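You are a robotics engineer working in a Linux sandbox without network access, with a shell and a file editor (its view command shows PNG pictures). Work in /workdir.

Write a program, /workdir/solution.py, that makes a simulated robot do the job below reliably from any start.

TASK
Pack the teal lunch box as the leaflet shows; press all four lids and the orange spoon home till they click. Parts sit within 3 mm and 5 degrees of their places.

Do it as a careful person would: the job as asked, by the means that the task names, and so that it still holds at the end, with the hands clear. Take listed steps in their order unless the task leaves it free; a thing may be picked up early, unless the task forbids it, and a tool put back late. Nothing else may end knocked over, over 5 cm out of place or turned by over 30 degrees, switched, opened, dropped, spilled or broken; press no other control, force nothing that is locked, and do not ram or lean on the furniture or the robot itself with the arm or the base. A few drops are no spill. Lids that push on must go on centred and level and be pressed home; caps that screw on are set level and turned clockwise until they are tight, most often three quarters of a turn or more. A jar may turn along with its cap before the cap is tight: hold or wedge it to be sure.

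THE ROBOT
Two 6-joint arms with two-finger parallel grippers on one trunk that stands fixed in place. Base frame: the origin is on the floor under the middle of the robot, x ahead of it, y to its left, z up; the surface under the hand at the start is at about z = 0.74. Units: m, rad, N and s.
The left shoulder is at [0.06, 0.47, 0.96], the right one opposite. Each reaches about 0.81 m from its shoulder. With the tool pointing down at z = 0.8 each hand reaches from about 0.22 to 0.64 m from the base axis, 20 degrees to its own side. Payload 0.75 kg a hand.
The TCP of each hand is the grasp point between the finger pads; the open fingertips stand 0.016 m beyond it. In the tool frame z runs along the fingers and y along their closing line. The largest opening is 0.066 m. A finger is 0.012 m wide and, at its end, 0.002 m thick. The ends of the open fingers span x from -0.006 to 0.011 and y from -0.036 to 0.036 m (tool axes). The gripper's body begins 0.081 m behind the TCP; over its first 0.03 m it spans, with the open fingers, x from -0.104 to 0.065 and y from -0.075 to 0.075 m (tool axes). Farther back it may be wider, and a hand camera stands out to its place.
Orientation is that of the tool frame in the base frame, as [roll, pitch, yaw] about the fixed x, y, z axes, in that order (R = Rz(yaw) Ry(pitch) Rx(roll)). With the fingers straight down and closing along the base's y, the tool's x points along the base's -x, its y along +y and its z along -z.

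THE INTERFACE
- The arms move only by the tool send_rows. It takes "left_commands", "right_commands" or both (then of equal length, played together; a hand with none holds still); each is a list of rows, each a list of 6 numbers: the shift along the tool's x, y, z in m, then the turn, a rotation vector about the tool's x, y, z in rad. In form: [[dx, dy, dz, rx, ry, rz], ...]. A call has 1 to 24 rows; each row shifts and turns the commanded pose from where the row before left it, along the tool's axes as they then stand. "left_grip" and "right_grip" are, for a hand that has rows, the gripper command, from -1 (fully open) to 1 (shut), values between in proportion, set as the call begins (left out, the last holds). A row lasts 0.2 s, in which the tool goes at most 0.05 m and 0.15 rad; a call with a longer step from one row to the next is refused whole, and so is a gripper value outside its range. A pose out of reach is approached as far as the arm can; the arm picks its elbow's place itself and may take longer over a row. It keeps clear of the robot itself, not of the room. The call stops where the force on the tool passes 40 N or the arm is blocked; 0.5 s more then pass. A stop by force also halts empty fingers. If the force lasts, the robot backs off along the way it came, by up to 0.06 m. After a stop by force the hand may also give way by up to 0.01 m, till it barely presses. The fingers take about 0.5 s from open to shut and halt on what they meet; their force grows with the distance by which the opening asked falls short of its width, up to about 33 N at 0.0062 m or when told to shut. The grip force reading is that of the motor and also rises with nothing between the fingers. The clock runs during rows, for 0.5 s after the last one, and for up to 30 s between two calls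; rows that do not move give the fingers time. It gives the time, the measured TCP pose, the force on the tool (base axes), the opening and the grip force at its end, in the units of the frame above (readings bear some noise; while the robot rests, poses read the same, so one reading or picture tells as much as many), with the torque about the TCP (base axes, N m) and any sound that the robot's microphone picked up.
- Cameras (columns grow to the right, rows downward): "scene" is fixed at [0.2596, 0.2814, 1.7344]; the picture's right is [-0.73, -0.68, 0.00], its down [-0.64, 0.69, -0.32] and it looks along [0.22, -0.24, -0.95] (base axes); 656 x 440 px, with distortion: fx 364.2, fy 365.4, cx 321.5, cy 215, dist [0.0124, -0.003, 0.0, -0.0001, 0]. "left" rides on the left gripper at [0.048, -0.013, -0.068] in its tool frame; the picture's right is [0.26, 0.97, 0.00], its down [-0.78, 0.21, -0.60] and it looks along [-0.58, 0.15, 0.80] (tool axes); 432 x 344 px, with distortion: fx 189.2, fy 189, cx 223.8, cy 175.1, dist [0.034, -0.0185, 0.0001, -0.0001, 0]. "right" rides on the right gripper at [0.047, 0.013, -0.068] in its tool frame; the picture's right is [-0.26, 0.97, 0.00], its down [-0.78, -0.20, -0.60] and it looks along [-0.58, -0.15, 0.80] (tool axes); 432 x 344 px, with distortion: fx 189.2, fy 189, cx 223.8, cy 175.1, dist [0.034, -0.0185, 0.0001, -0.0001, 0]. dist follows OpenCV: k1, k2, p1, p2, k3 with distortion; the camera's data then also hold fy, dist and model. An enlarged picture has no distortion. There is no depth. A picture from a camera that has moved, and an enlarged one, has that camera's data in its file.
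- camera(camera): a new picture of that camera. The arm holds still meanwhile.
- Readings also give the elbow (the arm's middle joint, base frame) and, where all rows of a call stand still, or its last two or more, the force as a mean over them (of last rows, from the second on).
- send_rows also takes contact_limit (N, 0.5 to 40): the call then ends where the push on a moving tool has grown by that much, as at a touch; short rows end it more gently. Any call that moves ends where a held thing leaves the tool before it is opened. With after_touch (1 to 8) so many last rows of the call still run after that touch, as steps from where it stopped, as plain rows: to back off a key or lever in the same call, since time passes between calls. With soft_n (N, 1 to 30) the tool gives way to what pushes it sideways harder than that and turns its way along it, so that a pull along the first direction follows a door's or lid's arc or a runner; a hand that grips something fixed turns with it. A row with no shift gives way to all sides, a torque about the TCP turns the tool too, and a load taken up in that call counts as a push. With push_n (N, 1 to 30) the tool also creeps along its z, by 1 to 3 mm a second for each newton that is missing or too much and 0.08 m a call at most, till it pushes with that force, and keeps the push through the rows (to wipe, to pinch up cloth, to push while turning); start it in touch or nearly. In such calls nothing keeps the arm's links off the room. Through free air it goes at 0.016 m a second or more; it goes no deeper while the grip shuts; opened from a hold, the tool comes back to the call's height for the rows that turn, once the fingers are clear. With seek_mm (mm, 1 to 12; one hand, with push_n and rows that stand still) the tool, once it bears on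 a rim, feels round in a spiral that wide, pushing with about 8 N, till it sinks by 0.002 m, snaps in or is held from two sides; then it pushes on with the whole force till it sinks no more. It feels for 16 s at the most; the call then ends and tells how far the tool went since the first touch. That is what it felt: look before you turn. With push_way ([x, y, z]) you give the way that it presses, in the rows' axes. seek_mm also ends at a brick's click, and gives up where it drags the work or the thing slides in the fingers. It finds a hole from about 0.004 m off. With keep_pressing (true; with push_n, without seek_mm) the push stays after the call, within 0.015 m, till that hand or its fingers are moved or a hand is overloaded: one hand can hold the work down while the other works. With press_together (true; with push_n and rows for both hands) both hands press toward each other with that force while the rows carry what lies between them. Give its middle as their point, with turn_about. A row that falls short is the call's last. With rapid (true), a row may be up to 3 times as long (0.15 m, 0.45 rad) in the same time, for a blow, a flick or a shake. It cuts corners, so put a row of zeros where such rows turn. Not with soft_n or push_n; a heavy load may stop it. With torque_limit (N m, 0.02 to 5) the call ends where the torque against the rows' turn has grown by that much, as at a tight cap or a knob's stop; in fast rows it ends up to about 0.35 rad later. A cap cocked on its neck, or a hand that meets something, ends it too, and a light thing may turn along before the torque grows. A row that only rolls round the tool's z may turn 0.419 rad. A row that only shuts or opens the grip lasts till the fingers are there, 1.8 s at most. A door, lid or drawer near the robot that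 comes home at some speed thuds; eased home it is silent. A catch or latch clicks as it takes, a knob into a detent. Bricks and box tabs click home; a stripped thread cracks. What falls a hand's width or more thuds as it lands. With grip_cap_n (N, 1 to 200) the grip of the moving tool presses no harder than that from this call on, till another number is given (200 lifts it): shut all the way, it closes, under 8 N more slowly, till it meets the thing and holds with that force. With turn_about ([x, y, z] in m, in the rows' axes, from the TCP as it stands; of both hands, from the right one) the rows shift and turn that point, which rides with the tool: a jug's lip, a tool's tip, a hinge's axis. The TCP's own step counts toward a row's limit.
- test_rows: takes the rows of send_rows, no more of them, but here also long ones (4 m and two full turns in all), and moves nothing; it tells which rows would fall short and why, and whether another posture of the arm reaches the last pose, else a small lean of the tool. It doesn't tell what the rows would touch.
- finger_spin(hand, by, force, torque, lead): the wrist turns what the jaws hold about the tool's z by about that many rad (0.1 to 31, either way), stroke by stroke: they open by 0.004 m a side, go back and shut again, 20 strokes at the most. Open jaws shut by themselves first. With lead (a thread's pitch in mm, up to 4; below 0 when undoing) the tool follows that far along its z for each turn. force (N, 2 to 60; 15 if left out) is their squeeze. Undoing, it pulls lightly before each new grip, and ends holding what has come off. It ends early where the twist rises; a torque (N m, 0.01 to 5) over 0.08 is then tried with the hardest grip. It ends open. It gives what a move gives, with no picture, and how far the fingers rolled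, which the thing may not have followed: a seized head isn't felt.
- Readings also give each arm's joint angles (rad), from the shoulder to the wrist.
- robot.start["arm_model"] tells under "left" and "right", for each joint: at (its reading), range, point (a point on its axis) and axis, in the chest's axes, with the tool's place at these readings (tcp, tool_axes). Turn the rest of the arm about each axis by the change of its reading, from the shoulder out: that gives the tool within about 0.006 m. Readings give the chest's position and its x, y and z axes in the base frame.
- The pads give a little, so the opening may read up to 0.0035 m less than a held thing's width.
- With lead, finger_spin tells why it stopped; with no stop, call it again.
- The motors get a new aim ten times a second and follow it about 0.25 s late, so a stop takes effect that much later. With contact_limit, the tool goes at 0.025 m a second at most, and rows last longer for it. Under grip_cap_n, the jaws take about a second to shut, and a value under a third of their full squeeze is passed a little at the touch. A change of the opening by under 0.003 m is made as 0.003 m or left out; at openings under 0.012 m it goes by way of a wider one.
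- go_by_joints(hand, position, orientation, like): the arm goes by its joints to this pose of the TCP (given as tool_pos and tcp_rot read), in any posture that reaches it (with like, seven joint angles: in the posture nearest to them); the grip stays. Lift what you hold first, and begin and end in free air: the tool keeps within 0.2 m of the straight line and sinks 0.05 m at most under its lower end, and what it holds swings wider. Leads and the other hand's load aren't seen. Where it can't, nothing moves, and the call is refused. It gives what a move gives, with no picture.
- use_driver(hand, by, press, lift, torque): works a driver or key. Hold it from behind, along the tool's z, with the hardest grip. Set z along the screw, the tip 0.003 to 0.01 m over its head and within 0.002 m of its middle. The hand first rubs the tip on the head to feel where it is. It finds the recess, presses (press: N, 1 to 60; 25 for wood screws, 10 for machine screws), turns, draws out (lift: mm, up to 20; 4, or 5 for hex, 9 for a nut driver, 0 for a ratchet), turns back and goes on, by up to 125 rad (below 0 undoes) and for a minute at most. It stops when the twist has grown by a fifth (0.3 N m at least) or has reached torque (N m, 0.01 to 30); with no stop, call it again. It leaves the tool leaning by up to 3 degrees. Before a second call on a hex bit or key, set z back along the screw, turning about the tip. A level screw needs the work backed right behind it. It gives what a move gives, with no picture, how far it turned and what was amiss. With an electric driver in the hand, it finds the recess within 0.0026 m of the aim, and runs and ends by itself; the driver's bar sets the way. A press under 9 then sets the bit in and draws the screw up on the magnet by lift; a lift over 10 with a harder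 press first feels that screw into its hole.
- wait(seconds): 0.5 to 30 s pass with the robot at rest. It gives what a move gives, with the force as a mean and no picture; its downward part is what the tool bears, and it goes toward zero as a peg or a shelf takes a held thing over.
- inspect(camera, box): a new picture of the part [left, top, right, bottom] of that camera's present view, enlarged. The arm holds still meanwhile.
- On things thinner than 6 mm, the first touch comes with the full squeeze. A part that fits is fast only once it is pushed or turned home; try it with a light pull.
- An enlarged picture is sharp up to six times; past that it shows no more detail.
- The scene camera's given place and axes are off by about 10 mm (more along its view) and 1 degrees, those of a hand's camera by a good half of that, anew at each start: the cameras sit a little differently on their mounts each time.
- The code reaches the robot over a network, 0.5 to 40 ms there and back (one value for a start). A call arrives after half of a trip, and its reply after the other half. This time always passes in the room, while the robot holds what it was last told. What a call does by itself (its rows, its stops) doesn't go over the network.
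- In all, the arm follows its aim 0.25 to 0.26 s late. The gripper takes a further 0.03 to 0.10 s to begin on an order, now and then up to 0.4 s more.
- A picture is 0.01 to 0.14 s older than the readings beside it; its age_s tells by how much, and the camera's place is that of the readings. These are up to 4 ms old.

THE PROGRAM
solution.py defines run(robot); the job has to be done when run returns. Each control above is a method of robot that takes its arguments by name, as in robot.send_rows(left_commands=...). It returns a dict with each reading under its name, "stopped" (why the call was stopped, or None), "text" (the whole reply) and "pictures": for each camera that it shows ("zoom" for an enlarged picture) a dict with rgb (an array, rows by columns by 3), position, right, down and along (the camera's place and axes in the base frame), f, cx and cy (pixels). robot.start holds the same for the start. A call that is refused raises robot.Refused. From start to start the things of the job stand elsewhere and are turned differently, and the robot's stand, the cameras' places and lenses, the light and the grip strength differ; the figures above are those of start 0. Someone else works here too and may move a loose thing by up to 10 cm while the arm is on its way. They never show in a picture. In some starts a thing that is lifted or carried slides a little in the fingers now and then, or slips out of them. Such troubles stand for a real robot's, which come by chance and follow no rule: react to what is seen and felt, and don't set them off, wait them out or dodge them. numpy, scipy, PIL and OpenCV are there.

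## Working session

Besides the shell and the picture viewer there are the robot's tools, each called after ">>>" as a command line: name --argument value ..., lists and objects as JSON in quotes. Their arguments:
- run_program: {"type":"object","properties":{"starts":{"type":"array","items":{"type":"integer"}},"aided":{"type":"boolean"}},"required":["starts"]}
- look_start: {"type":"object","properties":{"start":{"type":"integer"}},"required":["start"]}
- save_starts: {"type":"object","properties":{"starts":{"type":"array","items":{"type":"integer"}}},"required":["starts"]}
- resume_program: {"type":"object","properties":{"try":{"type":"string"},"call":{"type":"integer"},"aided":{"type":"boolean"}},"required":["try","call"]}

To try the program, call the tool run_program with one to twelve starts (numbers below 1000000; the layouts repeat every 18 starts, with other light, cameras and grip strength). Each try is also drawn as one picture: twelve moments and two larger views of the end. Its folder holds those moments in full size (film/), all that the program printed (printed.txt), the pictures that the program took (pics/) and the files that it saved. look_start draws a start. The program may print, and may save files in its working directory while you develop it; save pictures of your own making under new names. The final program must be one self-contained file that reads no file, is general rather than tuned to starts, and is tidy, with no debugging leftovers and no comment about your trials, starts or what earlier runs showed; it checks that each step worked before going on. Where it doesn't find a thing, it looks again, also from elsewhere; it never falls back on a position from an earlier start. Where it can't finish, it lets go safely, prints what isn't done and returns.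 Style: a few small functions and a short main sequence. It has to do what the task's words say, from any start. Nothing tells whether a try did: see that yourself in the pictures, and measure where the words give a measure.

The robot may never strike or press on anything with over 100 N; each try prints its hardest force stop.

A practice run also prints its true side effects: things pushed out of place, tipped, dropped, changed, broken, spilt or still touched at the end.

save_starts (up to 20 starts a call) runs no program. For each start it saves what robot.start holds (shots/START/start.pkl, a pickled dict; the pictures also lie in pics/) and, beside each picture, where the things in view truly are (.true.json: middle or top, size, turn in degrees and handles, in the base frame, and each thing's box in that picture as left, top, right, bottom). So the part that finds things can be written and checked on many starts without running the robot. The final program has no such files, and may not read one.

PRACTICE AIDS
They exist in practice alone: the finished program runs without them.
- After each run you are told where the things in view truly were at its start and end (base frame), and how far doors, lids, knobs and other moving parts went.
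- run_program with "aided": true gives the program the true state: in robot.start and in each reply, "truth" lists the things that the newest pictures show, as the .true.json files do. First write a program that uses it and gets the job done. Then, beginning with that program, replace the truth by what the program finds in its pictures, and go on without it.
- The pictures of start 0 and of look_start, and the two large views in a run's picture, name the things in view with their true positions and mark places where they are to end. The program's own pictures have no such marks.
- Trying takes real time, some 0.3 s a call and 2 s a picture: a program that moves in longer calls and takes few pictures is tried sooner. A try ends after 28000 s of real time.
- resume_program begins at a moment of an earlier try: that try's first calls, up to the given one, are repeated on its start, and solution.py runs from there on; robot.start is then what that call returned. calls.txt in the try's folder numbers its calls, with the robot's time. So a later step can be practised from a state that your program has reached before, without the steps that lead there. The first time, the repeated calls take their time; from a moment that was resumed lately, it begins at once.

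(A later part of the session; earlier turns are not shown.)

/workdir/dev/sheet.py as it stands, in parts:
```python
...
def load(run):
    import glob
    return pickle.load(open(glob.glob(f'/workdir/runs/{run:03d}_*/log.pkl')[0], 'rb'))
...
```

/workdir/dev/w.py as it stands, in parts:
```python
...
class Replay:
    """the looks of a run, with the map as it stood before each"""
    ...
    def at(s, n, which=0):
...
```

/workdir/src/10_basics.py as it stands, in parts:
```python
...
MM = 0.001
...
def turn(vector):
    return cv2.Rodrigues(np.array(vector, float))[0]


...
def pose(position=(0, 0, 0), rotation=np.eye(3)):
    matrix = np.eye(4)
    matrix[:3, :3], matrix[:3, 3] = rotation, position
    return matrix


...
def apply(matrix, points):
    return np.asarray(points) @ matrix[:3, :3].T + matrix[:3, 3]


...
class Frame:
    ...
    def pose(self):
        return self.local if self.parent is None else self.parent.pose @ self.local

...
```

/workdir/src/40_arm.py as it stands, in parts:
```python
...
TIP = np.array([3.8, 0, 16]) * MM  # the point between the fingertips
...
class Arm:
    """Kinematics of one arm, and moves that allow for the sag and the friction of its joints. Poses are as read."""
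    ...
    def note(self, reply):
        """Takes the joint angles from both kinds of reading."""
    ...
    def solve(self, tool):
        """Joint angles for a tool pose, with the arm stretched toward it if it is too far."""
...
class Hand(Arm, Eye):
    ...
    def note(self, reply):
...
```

```bash
cd /workdir; ./lg 019_start14 515 660 | cut -c1-170 | grep -v choose_stand; ./lg 019_start7 605 672 | cut -c1-170 | grep -v choose_stand
```

```text
522 look l [0.7 -2 1.2 -0.5 -0.6 0] tealunbox:.74/82 foibur:.57/42 foibur:.65/45
540 lower False [34.8 3.8 25.5 5.2 -4.5 3.1]
540 TROUBLE foil burrito: the fingers met something on their way down to the foil burrito
542 fetch foil burrito
542 choose_grip -> ('[0 0 18] [-12 24 0]', '[-12 24 0]') cpu 0.1
545 look l [-1.2 0.2 0.2 0.8 0.4 0.7] tealunbox:.81/94 foibur:.40/55 foibur:.56/49
566 look l [-5.8 -5.6 2 -1.1 0.4 -0.6] tealunbox:.82/35 foibur:.76/29 foibur:.76/33
615 lower False [57.1 500.8 480.1 70.1 -56.3 30.1]
615 TROUBLE foil burrito: the fingers met something on their way down to the foil burrito
617 fetch foil burrito
617 choose_grip -> ('[0 0 18] [-12 24 0]', '[-12 24 0]') cpu 0.1
621 look l [0 0 0 0 0 0]
621 TROUBLE foil burrito: the foil burrito is not where it was
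623 take_stock
627 look l [0 0 0 0 0 0]
628 look s [-0.1 0 -0.6 0 0 0] tealunbox:.92/62
629 look s [0.1 0 -3.9 0 0 0] tealunbox:.85/23 foibur:.88/44
630 look s [0 0 2 0 0 0] tealunbox:.89/42
630 find_again foil burrito
634 look l [0 0 0 0 0 0]
635 look s [0 0 -0.5 0 0 0] tealunbox:.79/15 foibur:.84/41
635 seek -> True cpu 0.9
635 fetch foil burrito
635 choose_grip -> ('[0 0 18] [-12 24 0]', '[-12 24 0]') cpu 0.1
641 look l [0 0 0 0 0 0]
641 TROUBLE foil burrito: the foil burrito is not where it was
643 take_stock
646 look l [0 0 0 0 0 0]
647 look s [0.1 0 0.6 0 0 0] tealunbox:.97/124
648 look s [-0.1 0 -1.7 0 0 0] tealunbox:.92/47
649 look s [0 0 2.2 0 0 0] tealunbox:.93/83
649 find_again foil burrito
652 look l [0 0 0 0 0 0]
653 look s [0.2 0 -1.2 0 0 0] tealunbox:.81/17 foibur:.87/41
653 seek -> True cpu 0.9
653 fetch foil burrito
653 choose_grip -> ('[0 0 18] [-12 24 0]', '[-12 24 0]') cpu 0.1
657 look l [0 0 0 0 0 0]
657 TROUBLE foil burrito: the foil burrito is not where it was
659 take_stock
606 !! {'heard': 'snap'} ['heard: snap']
607 press [0.5 2.5 -1.2 1.8 -1.2 -0.9] -0.1:3 -0.6:8 -1.6:10* -1.2:0
611 look l [0.5 0.1 0.6 0 -0.1 0.1] r [-0.1 -0.1 -0.2 0 0 0] tealunbox:.81/234 yelpotlid:.90/65
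611 END yellow pot lid [0 0 0] clicked true [69.2 44.2 13] yaw -43 tilt [0] map-true [0.4 0.6 -0.1]
611 fetch foil burrito
611 choose_grip -> ('[0 0 17] [0 -24 0]', '[0 -24 0]') cpu 0.1
614 look l [0.6 2.3 3.5 0.3 1 -1] tealunbox:.92/45 foibur:.76/50 foibur:.59/40
618 look l [-0.6 -1.4 -0.2 -0.5 0.5 0.1] tealunbox:.82/29 foibur:.77/62 foibur:.43/21
624 lower True [1.6 1.2 0.9 -0.1 0.2 1.3]
625 creep 1 [0.6 -0.7 0.8]
626 grip l 0 -> 36.4 5.8
627 deliver foil burrito
627 choose_seat -> (0, np.float64(0)) cpu 0
630 look l [-3.6 -1.8 -4.1 0 1.6 -0.6] r [0 0 0.2 -0.1 0 0] tealunbox:.76/208 foibur:.52/126 foibur:.37/34
630  in box [-56.9 -44.6 75 1.7 1.3 -2.5] tilt [2, 3] map-true [-0.3 -0.2 2.1]
630 choose_seat -> (0, np.float64(0)) cpu 0
638 look l [-1.1 -0.4 -0.1 -0.2 -0.2 -0.1] r [0.2 0.1 -0.1 -0.1 0 0] tealunbox:.81/194 foibur:.52/126 foibur:.27/11
638  in box [-52.9 -56 55.5 0.2 0.4 -0.5] tilt [2, 1] map-true [0.3 -0.1 1.6]
649 look l [-0.3 -0.5 -0.7 -0.2 -0.1 -0.2] r [0 0.3 0 0 -0.1 0] tealunbox:.77/172 foibur:.53/126 foibur:.26/14
649  in box [-54.2 -57 59.7 -3.1 -2.8 -1.1] tilt [2, 4] map-true [0 0 1.8]
653 look l [0.3 0.2 -0.1 0 0.1 0] r [-0.2 0.1 0.1 0 0 0] tealunbox:.82/189 foibur:.55/127 foibur:.23/16
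653  in box [-51.6 -54.7 58.7 -3.2 -4.7 -0.1] tilt [2, 4] map-true [0 -0.8 -0.3]
659 lower True [6.5 3.1 0 -0.1 -0.8 0.8]
661 look l [-0.6 0.2 1.2 -0.3 0.3 -0.3] r [0.2 0 0.1 0 0.2 0] tealunbox:.83/176 foibur:.63/93 foibur:.38/10
661  in box [-47.2 -50.2 8.9 -0.4 2.1 -0.6] tilt [2, 1] map-true [1.6 -0.2 2]
662 creep 1 [-0.2 0.4 0.9]
664 look l [0.3 0.3 0.1 -0.1 0.1 0] r [-0.2 -0.1 0.4 0.1 0 0] tealunbox:.74/190 foibur:.64/85 foibur:.28/13
664  in box [-54.1 -53.2 7.7 0 2.1 -1.3] tilt [2, 2] map-true [0.7 -0.2 1.7]
671 look l [1.1 0.6 -0.7 0.4 -0.2 0.4] r [-0.1 0.2 0.2 0.1 -0.1 0] tealunbox:.79/242 foibur:.74/85 foibur:.32/16
671 END foil burrito [3 2 0.9] true [-53.1 -51.9 -7] yaw -1 tilt [2, 2] map-true [0.6 0.4 2.4]
671 TROUBLE foil burrito: the foil burrito does not sit right
```

```bash
cd /workdir; ./lg 019_start14 518 622 -v | cut -c1-170 | head -60; grep -c . runs/019_start14/log.txt; ./p <<'EOF'
from w import *
R=Replay('019_start14'); b=R.at(522)[0]; h=b.left
print(h.limits, h.shoulder)
for i in list(range(521,541))+list(range(566,575))+[600,610]:
    nm,kw,r,_=R.L[i]
    if nm=='send_rows': print(i+1,len(kw['left_commands']),np.array(r['left_joint angles']),np.array(r['left_tool_pos'])*1000,r['stopped'])
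EOF
```

```text
521 swoop 4 [17.5 -16.5 22.6 -0.1 -1.4 -0.4] dq [963.2 -80.1 -954.8]
522 look l [0.7 -2 1.2 -0.5 -0.6 0] tealunbox:.74/82 foibur:.57/42 foibur:.65/45
526 swoop 4 [23.2 -17.3 27.9 -1 -2.8 -0.3] dq [970.1 -62 -964]
530 swoop 4 [19.3 -13 18.1 0.1 -1.5 -0.1] dq [1055.6 -57.4 -1050.5]
534 swoop 4 [18.8 -10.5 16.7 -0.1 -1.1 0.9] dq [1050.4 -57.3 -1031.7]
538 swoop 4 [15.1 -9.1 15.6 -0.3 -0.8 1.5] dq [917.7 -55.2 -883.4]
539 grip l 47 -> 46.8 0.3
540 lower False [34.8 3.8 25.5 5.2 -4.5 3.1]
540 TROUBLE foil burrito: the fingers met something on their way down to the foil burrito
541 grip l 49.8 -> 50 0.4
542 choose_stand -> (array([349.7, -8.2]), 95, None) cpu 0.9
542 fetch foil burrito
542 choose_grip -> ('[0 0 18] [-12 24 0]', '[-12 24 0]') cpu 0.1
543 grip l 65.9 -> 65.6 0
544 swoop travel l [-5.6 4.2 -1.3 6.9 7.4 0.4]
545 look l [-1.2 0.2 0.2 0.8 0.4 0.7] tealunbox:.81/94 foibur:.40/55 foibur:.56/49
549 swoop 4 [11.7 -7.5 12 -2 0.9 2.7] dq [-1242.9 -64.3 -4981.6]
553 swoop 4 [10.2 -5.4 11.2 -2.5 1.6 5.3] dq [-1357.8 -72.8 -4819.5]
558 swoop 5 [53.3 -33.8 46.2 -7.7 -3.9 5.3] dq [-1279.9 -47.3 -4868.6]
565 swoop 7 [51.9 -29.2 44.7 -8.9 -3.5 8.8] dq [-960 -53.3 -5128.8]
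566 look l [-5.8 -5.6 2 -1.1 0.4 -0.6] tealunbox:.82/35 foibur:.76/29 foibur:.76/33
573 swoop 7 [86.2 -66.7 96.5 -15.1 -7.9 4.6] dq [-1907.8 29.4 -4186.8]
584 swoop 11 [249.7 -193.2 301.7 -36.8 -36.3 -4.1] dq [-1037.7 146.4 -5008.8]
601 swoop 17 [103.4 329.6 129.8 25.1 -28.1 29.7] dq [-5638.8 271.9 -1048.8]
613 swoop 12 [99 331.9 124.1 24.9 -26.5 30.7] dq [-5577.5 258.2 -1095.5]
614 grip l 47 -> 46.8 0.1
615 lower False [57.1 500.8 480.1 70.1 -56.3 30.1]
615 TROUBLE foil burrito: the fingers met something on their way down to the foil burrito
616 grip l 49.8 -> 49.6 0
617 choose_stand -> (array([348.1, -10]), 95, None) cpu 0.8
617 fetch foil burrito
617 choose_grip -> ('[0 0 18] [-12 24 0]', '[-12 24 0]') cpu 0.1
618 grip l 65.9 -> 65.6 0.1
620 swoop travel l [-188.4 417.8 785.7 60.4 -87.4 67.3]
621 look l [0 0 0 0 0 0]
621 TROUBLE foil burrito: the foil burrito is not where it was
622 grip l 68.6 -> 65.6 0
618
[[-3.05 -1.82  0.03 -3.05 -1.83 -3.05]
 [ 3.05  1.22  3.11  3.05  2.2   3.05]] [0.06 0.47 0.96]
523 7 [ 0.55  0.14  0.    2.54 -1.47  0.05  0.48] [342.4 309.7 801.9] None
524 5 [ 0.55  0.13  0.    2.53 -1.5   0.05  0.5 ] [345.  307.6 805.2] None
525 6 [ 0.55  0.13  0.    2.53 -1.48  0.05  0.49] [346.7 306.8 806.9] None
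526 11 [ 0.54  0.16  0.    2.48 -1.89  0.05  0.9 ] [363.2 300.6 808.9] None
527 7 [ 0.54  0.14  0.    2.52 -1.53  0.04  0.53] [347.9 308.4 803.7] None
528 6 [ 0.54  0.14  0.    2.52 -1.49  0.05  0.5 ] [349.7 307.1 805. ] None
529 6 [ 0.54  0.14  0.    2.52 -1.54  0.05  0.56] [350.7 306.4 805.6] None
530 11 [ 0.53  0.19  0.    2.48 -1.8   0.05  0.81] [359.6 304.4 799.1] None
531 6 [ 0.55  0.14  0.    2.52 -1.74  0.05  0.76] [350.1 306.3 805.6] None
532 6 [ 0.55  0.14  0.    2.52 -1.71  0.05  0.73] [351.3 304.1 806.7] None
533 6 [ 0.55  0.14  0.    2.51 -1.6   0.05  0.62] [352.4 303.  807.4] None
534 11 [ 0.53  0.19  0.    2.49 -1.81  0.05  0.83] [359.5 306.8 797.7] None
535 6 [ 0.54  0.14  0.    2.51 -1.55  0.05  0.57] [353.8 304.2 808.8] None
536 7 [ 0.55  0.14  0.    2.51 -1.69  0.05  0.72] [353.8 302.7 809. ] None
537 7 [ 0.55  0.14  0.    2.51 -1.86  0.05  0.9 ] [356.1 303.1 808.7] None
538 12 [ 0.53  0.19  0.    2.5  -1.94  0.05  0.98] [355.7 308.3 796.8] None
539 3 [ 0.53  0.19  0.    2.5  -1.94  0.05  0.98] [355.5 308.4 796.3] None
540 3 [ 0.55  0.19  0.    2.46 -1.46  0.17  0.48] [374.4 319.5 803. ] None
541 3 [ 0.55  0.19  0.    2.46 -1.45  0.17  0.48] [374.3 319.3 802.7] None
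567 19 [ 0.4   0.18  0.    2.33  1.57  0.03 -2.57] [434.3 305.5 842. ] None
568 21 [ 0.44  0.15  0.    2.09  1.78  0.04 -2.79] [505.2 251.1 935.7] None
569 24 [ 0.5   0.12  0.    1.77  1.97  0.07 -2.99] [ 554.3  185.  1100.6] None
570 10 [ 0.5   0.12  0.    1.76  2.14  0.13 -3.06] [ 551.8  174.8 1112.9] None
571 24 [ 0.5   0.07  0.    1.73  2.14  0.16 -3.06] [ 546.5  174.3 1160.2] None
572 24 [ 0.39  0.14  0.    2.15  1.36  0.12 -2.27] [486.7 268.2 914.2] None
573 5 [ 0.4   0.14  0.    2.23  1.13  0.13 -2.05] [455.6 278.8 881.4] None
574 24 [ 0.4   0.13  0.    1.9   1.57  0.41 -3.06] [ 520.7  192.1 1037.3] None
575 24 [ 0.44  0.17  0.    1.86  1.61  0.46 -3.06] [ 509.9  158.8 1035.8] None
601 4 [-0.35  0.14  0.    2.33 -2.6   0.37  1.09] [472.  662.  909.1] None
611 24 [-0.53 -0.13  0.    2.15 -2.89  0.39  1.68] [ 472.2  734.2 1123.3] None
```

```bash
cd /workdir; ./p <<'EOF'
from w import *
for s in (2,3,4,5,7,13,14,16):
    L=pickle.load(open(f'runs/019_start{s}/log.pkl','rb'))
    for side in ('left','right'):
        Q=np.array([r[side+'_joint angles'] for nm,kw,r,_ in L if side+'_joint angles' in r]); tags=[t for nm,kw,r,t in L if side+'_joint angles' in r]
        low={}
        for q,t in zip(Q,tags):
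            if q[5]<0.4: low[t]=min(low.get(t,9),round(q[5],2))
        print(s,side,Q.min(0),Q.max(0),low)
EOF
./lg 019_start13 690 780 -q | cut -c1-170 | grep -v choose_stand | tail -32;  ./lg 019_start7 690 880 -q | cut -c1-170 | grep -v choose_stand
```

```text
2 left [ 0.64 -0.76  0.    0.58 -0.25  0.53 -0.83] [1.11 0.79 0.   2.49 0.2  1.97 0.72] {}
2 right [ 0.22 -0.97  0.    1.11 -0.06  0.47 -1.44] [1.03 0.75 0.   2.57 0.27 1.53 0.94] {}
3 left [ 0.01 -1.08  0.    0.23 -0.49  0.52 -2.55] [0.91 1.23 0.   2.57 0.49 1.75 1.23] {}
3 right [ 0.17 -0.4   0.    0.61 -0.87  0.47 -1.77] [1.31 1.2  0.   2.24 0.87 1.82 1.68] {}
4 left [-0.04 -1.07  0.    1.21 -0.72  0.13 -1.55] [1.09 0.8  0.   2.62 0.39 1.53 1.77] {'foil burrito': np.float64(0.13), 'mandarin': np.float64(0.36)}
4 right [ 0.26 -0.41  0.    0.51 -0.88  0.46 -2.11] [1.36 1.13 0.   2.27 1.34 1.81 1.77] {}
5 left [ 0.2  -0.65  0.    0.31 -1.47  0.16 -1.26] [1.07 1.23 0.   2.45 0.65 1.81 2.26] {'yellow pot lid': np.float64(0.16), 'blue ice pack': np.float64(0.37), 'mandarin': np.float64(0.31)}
5 right [ 0.12 -0.59  0.    0.7  -0.4   0.5  -1.75] [1.08 1.09 0.   2.38 0.58 1.54 1.4 ] {}
7 left [ 0.25 -0.58  0.    1.   -0.61 -0.05 -3.05] [1.28 0.94 0.   2.43 2.06 1.77 2.48] {'yellow pot lid': np.float64(0.1), 'foil burrito': np.float64(-0.05)}
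7 right [ 0.1  -0.46  0.    0.74 -0.43  0.47 -1.76] [1.1  1.01 0.   2.33 0.5  1.46 2.21] {}
13 left [-1.49 -1.41  0.    0.61 -0.56  0.2  -1.55] [0.96 0.97 0.   2.77 0.83 2.01 1.57] {'yellow pot lid': np.float64(0.26), 'foil burrito': np.float64(0.2)}
13 right [ 0.2  -0.41  0.    0.51 -0.8   0.48 -1.8 ] [1.22 1.21 0.   2.25 0.63 1.77 1.53] {}
14 left [-1.03 -0.95  0.    0.21 -3.04  0.03 -3.06] [1.84 1.19 0.   2.58 2.34 2.2  1.7 ] {'green pot lid': np.float64(0.23), 'foil burrito': np.float64(0.03)}
14 right [ 0.07 -0.66  0.    1.02 -0.69  0.51 -1.76] [1.19 0.94 0.   2.42 0.73 1.57 1.97] {}
16 left [-0.04 -1.06  0.    1.2  -0.19  0.53 -0.58] [0.99 0.8  0.   2.62 0.3  1.59 1.04] {}
16 right [ 0.23 -0.41  0.    0.56 -0.84  0.46 -1.89] [1.35 1.2  0.   2.28 1.   1.56 1.7 ] {}
704 lower True [0.5 -1.1 2.2 -0.6 -0.1 -0.6]
706 creep 2 [0.7 -1.1 1.5]
707 TROUBLE foil burrito: the fingers did not close on the foil burrito as they should
709 fetch foil burrito
709 choose_grip -> ('[-0.5 -2.8 24.9] [-1.9 20.3 -0.4]', '5] [0 20 0]') cpu 0.1
721 lower True [1.4 0.4 0.4 0.1 -0.1 -0.2]
722 TROUBLE foil burrito: the fingers did not close on the foil burrito as they should
724 fetch foil burrito
724 choose_grip -> ('[-0.5 -3.6 24.1] [-1.9 20.3 -0.5]', '9] [0 20 0]') cpu 0.1
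737 lower True [1.5 -1.3 1.6 0 -0.3 -0.3]
738 creep 1 [1.4 -0.8 0.8]
739 TROUBLE foil burrito: the fingers did not close on the foil burrito as they should
739 fetch blue ice pack
739 choose_grip -> ('[0 0 38] [-12 0 0]', '[-12 0 0]') cpu 0.1
743 TROUBLE blue ice pack: the blue ice pack is not where it was
745 take_stock
748 find_again teal lunch box
763 find_again blue ice pack
768 fetch blue ice pack
768 TROUBLE blue ice pack: no grip reaches both the thing and its place
770 fetch blue ice pack
770 TROUBLE blue ice pack: no grip reaches both the thing and its place
772 fetch blue ice pack
772 TROUBLE blue ice pack: no grip reaches both the thing and its place
774 fetch blue ice pack
774 TROUBLE blue ice pack: no grip reaches both the thing and its place
776 !! {'stopped': "stopped in row 2 (left hand): the arm was blocked (arm near the robot's body); the commanded pose is now the measured one", 'stopped in row 2 (left ha
776 TROUBLE blue ice pack: the left arm was stopped: stopped in row 2 (left hand): the arm was blocked (arm near the robot's body); the commanded pose is now the measured
778 fetch blue ice pack
778 TROUBLE blue ice pack: no grip reaches both the thing and its place
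780 fetch blue ice pack
780 TROUBLE blue ice pack: no grip reaches both the thing and its place
697 lower False [1.8 -6.1 27.6 -2 -2.5 -1.1]
697 TROUBLE foil burrito: the fingers met something on their way down to the foil burrito
699 fetch foil burrito
699 choose_grip -> ('[-0.1 -0.9 15] [-0.6 -23.3 1.1]', '[0 -24 0]') cpu 0.1
720 lower False [0.8 -3.7 28.4 -2 -1.5 0.3]
720 TROUBLE foil burrito: the fingers met something on their way down to the foil burrito
722 fetch foil burrito
722 choose_grip -> ('[-0.1 -2 15] [-0.6 -23.3 1.2]', '[0 -24 0]') cpu 0.1
738 lower True [2.2 0.8 1.3 -0.1 0.3 0.7]
739 creep 1 [1.3 -0.4 1.2]
769 lower True [-0.2 -0.4 -0.4 -0.3 -0.1 -0.4]
778 END foil burrito [1.4 0 0] true [-54 -55 -7] yaw -1 tilt [2, 2] map-true [0.1 1.2 0.4]
778 fetch foil burrito
778 choose_grip -> ('[-12 0 18] [-12 20 0]', '[-12 20 0]') cpu 0.1
801 lower False [-1.3 -4.5 4.9 -3 -0.5 -0.4]
801 TROUBLE foil burrito: the fingers met something on their way down to the foil burrito
803 fetch foil burrito
803 choose_grip -> ('[0 0 18] [-12 20 0]', '[-12 20 0]') cpu 0.1
844 lower True [-2.1 3.4 -3.8 -4.7 -0.8 -0.3]
847 creep 3 [-7.5 20.8 -3.6]
871 SLID [-7.2 0.3 -2 0.2 -12.1 0.2]
```

```bash
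cd /workdir; cat >> dev/w.py <<'EOF'
def joints(run, lo, hi, side):
    """commanded and read joints, call by call"""
    R = Replay(run); e = max((x for x in R.S if x[0] <= lo), key=lambda x: x[0]); n = e[0]; b = R.at(n, -1)[0]; h = getattr(b, side); cmd = h.command; q0 = h.q; print('lead', (h.lead * 1000).round().astype(int).tolist(), 'q', q0)
    for i in range(n, hi):
        nm, kw, r, _ = R.L[i]
        if side + '_commands' not in kw: continue
        for row in kw[side + '_commands']: cmd = cmd @ pose(row[:3], turn(row[3:]))
        Arm.note(h, r)
        if i >= lo - 1: print(i + 1, len(kw[side + '_commands']), 'aim', np.round((h.solve(cmd) - q0) * 1000).astype(int), 'q', np.round((h.q - q0) * 1000).astype(int), 'aim-q', np.round((h.solve(cmd) - h.q) * 1000).astype(int), apply(h.read, TIP) / MM)
EOF
./p <<'EOF'
from w import *
joints('019_start2',35,42,'right')
joints('019_start14',96,101,'right')
joints('019_start2',52,66,'right')
EOF
```

```text
lead [[-5, -23, -5, -5, -13, -5], [5, 4, 19, 5, -2, 5]] q [ 0.26  0.55  1.58  0.26  0.96 -1.4 ]
35 6 aim [  4  21  41 -14 -81 -20] q [ -2  43  33   2 -76 -23] aim-q [  6 -22   8 -16  -5   3] [ 505.66 -312.12  783.61]
36 4 aim [  5  18  23 -22 -81 -20] q [ -2  37  32  -2 -80 -28] aim-q [  7 -19 -10 -20  -1   7] [ 507.99 -312.31  786.79]
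37 4 aim [ -8  48  17 -22 -70 -10] q [ -1  45  21  -2 -64 -28] aim-q [ -7   3  -3 -20  -6  18] [ 507.27 -311.57  785.6 ]
38 10 aim [  2  83  -1 -22 -70 -10] q [ -2  79   6   1 -71 -23] aim-q [  3   4  -7 -23   1  13] [ 508.49 -311.44  773.14]
40 3 aim [  2  83  -1 -22 -70 -10] q [ -2  82   2   1 -68 -23] aim-q [  3   1  -3 -23  -2  13] [ 508.75 -311.15  772.9 ]
41 1 aim [  2  55  27 -22 -70 -10] q [ -1  81  18   1 -68 -23] aim-q [  3 -27  10 -23  -2  13] [ 502.96 -312.54  769.41]
42 3 aim [ -8  55   2 -22 -70 -10] q [ -2  75  12  -4 -71 -21] aim-q [ -7 -20 -10 -18   1  11] [ 507.29 -312.43  773.85]
lead [[-5, -23, -2, -13, -10, -5], [4, 4, 19, 5, 3, 11]] q [ 0.07  0.75  1.25  0.48  1.17 -1.7 ]
96 11 aim [  2  72   6 -13 -89 -48] q [  1  64  23   3 -88 -55] aim-q [  2   8 -17 -16  -1   7] [ 577.49 -348.08  776.39]
98 3 aim [  2  72   6 -13 -89 -48] q [  2  65  21   2 -88 -55] aim-q [  1   7 -16 -15  -1   7] [ 577.86 -347.64  776.46]
99 1 aim [ -6  72  43 -13 -89 -48] q [  1  67  40   2 -88 -55] aim-q [ -7   5   3 -15  -1   7] [ 570.77 -348.33  770.31]
100 3 aim [ -5  42   7 -13 -89 -48] q [  1  64  22   5 -85 -51] aim-q [ -7 -22 -15 -18  -4   3] [ 577.3  -347.26  776.85]
101 3 aim [ -5  42   7 -13 -89 -48] q [  1  64  21   5 -83 -51] aim-q [ -6 -22 -14 -18  -5   4] [ 577.42 -347.46  777.36]
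lead [[-6, -21, -10, -18, -1, -2], [3, 9, 19, 3, -5, 13]] q [ 0.88  0.67  1.27  0.2   1.01 -0.81]
52 4 aim [ -8   2 -15  -1   6 -13] q [ -3  -7  -7   2  12 -14] aim-q [-4  9 -8 -3 -5  1] [387.07 -22.7  846.33]
53 10 aim [  1  29 -26  -1   6 -13] q [ -5  20 -17   0   7 -14] aim-q [ 6  9 -9 -1  0  2] [388.91 -22.73 835.09]
54 11 aim [  3  27 -21  -1   6 -13] q [ -3  17 -10  -2   7 -16] aim-q [  6  10 -11   1   0   4] [386.9  -23.47 834.66]
55 11 aim [  4  28 -23  -1   6 -13] q [  1  18 -14  -1   5 -14] aim-q [  4  10 -10   1   2   1] [386.29 -21.34 835.12]
56 10 aim [  3  27 -21  -1   6 -13] q [ -3  18 -14   4   9 -18] aim-q [ 6  8 -7 -5 -2  5] [386.65 -22.36 835.11]
59 2 aim [  3  43 -25  -1   3 -13] q [ -3  36 -21  -1   6 -17] aim-q [ 6  7 -4  1 -3  5] [387.54 -22.55 827.48]
60 1 aim [-13   1  23  -1  -4 -13] q [ -3  28   7   5  -2 -20] aim-q [-10 -28  16  -6  -2   7] [382.91 -27.   823.19]
61 2 aim [-15  45  -9  -1 -13 -13] q [-10  38 -12  -2  -2 -18] aim-q [ -5   7   3   1 -11   5] [390.1  -26.33 823.76]
62 2 aim [  4  64 -18 -22 -13   1] q [ -8  54 -19 -14  -5  -9] aim-q [12 11  1 -8 -7 10] [391.28 -26.69 816.87]
63 1 aim [ 14  76 -27 -33 -11  12] q [ -3  64 -24 -29  -5   4] aim-q [17 12 -3 -4 -6  8] [391.2  -26.71 812.63]
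64 2 aim [ 20  98 -36 -33 -11  12] q [ -3  80 -35 -35  -2   4] aim-q [22 19 -2  2 -9  8] [392.03 -26.99 806.67]
65 2 aim [ 27 119 -10 -33 -22  12] q [ -2  83 -30 -36 -14   5] aim-q [29 36 20  4 -7  7] [392.3  -26.59 803.67]
```

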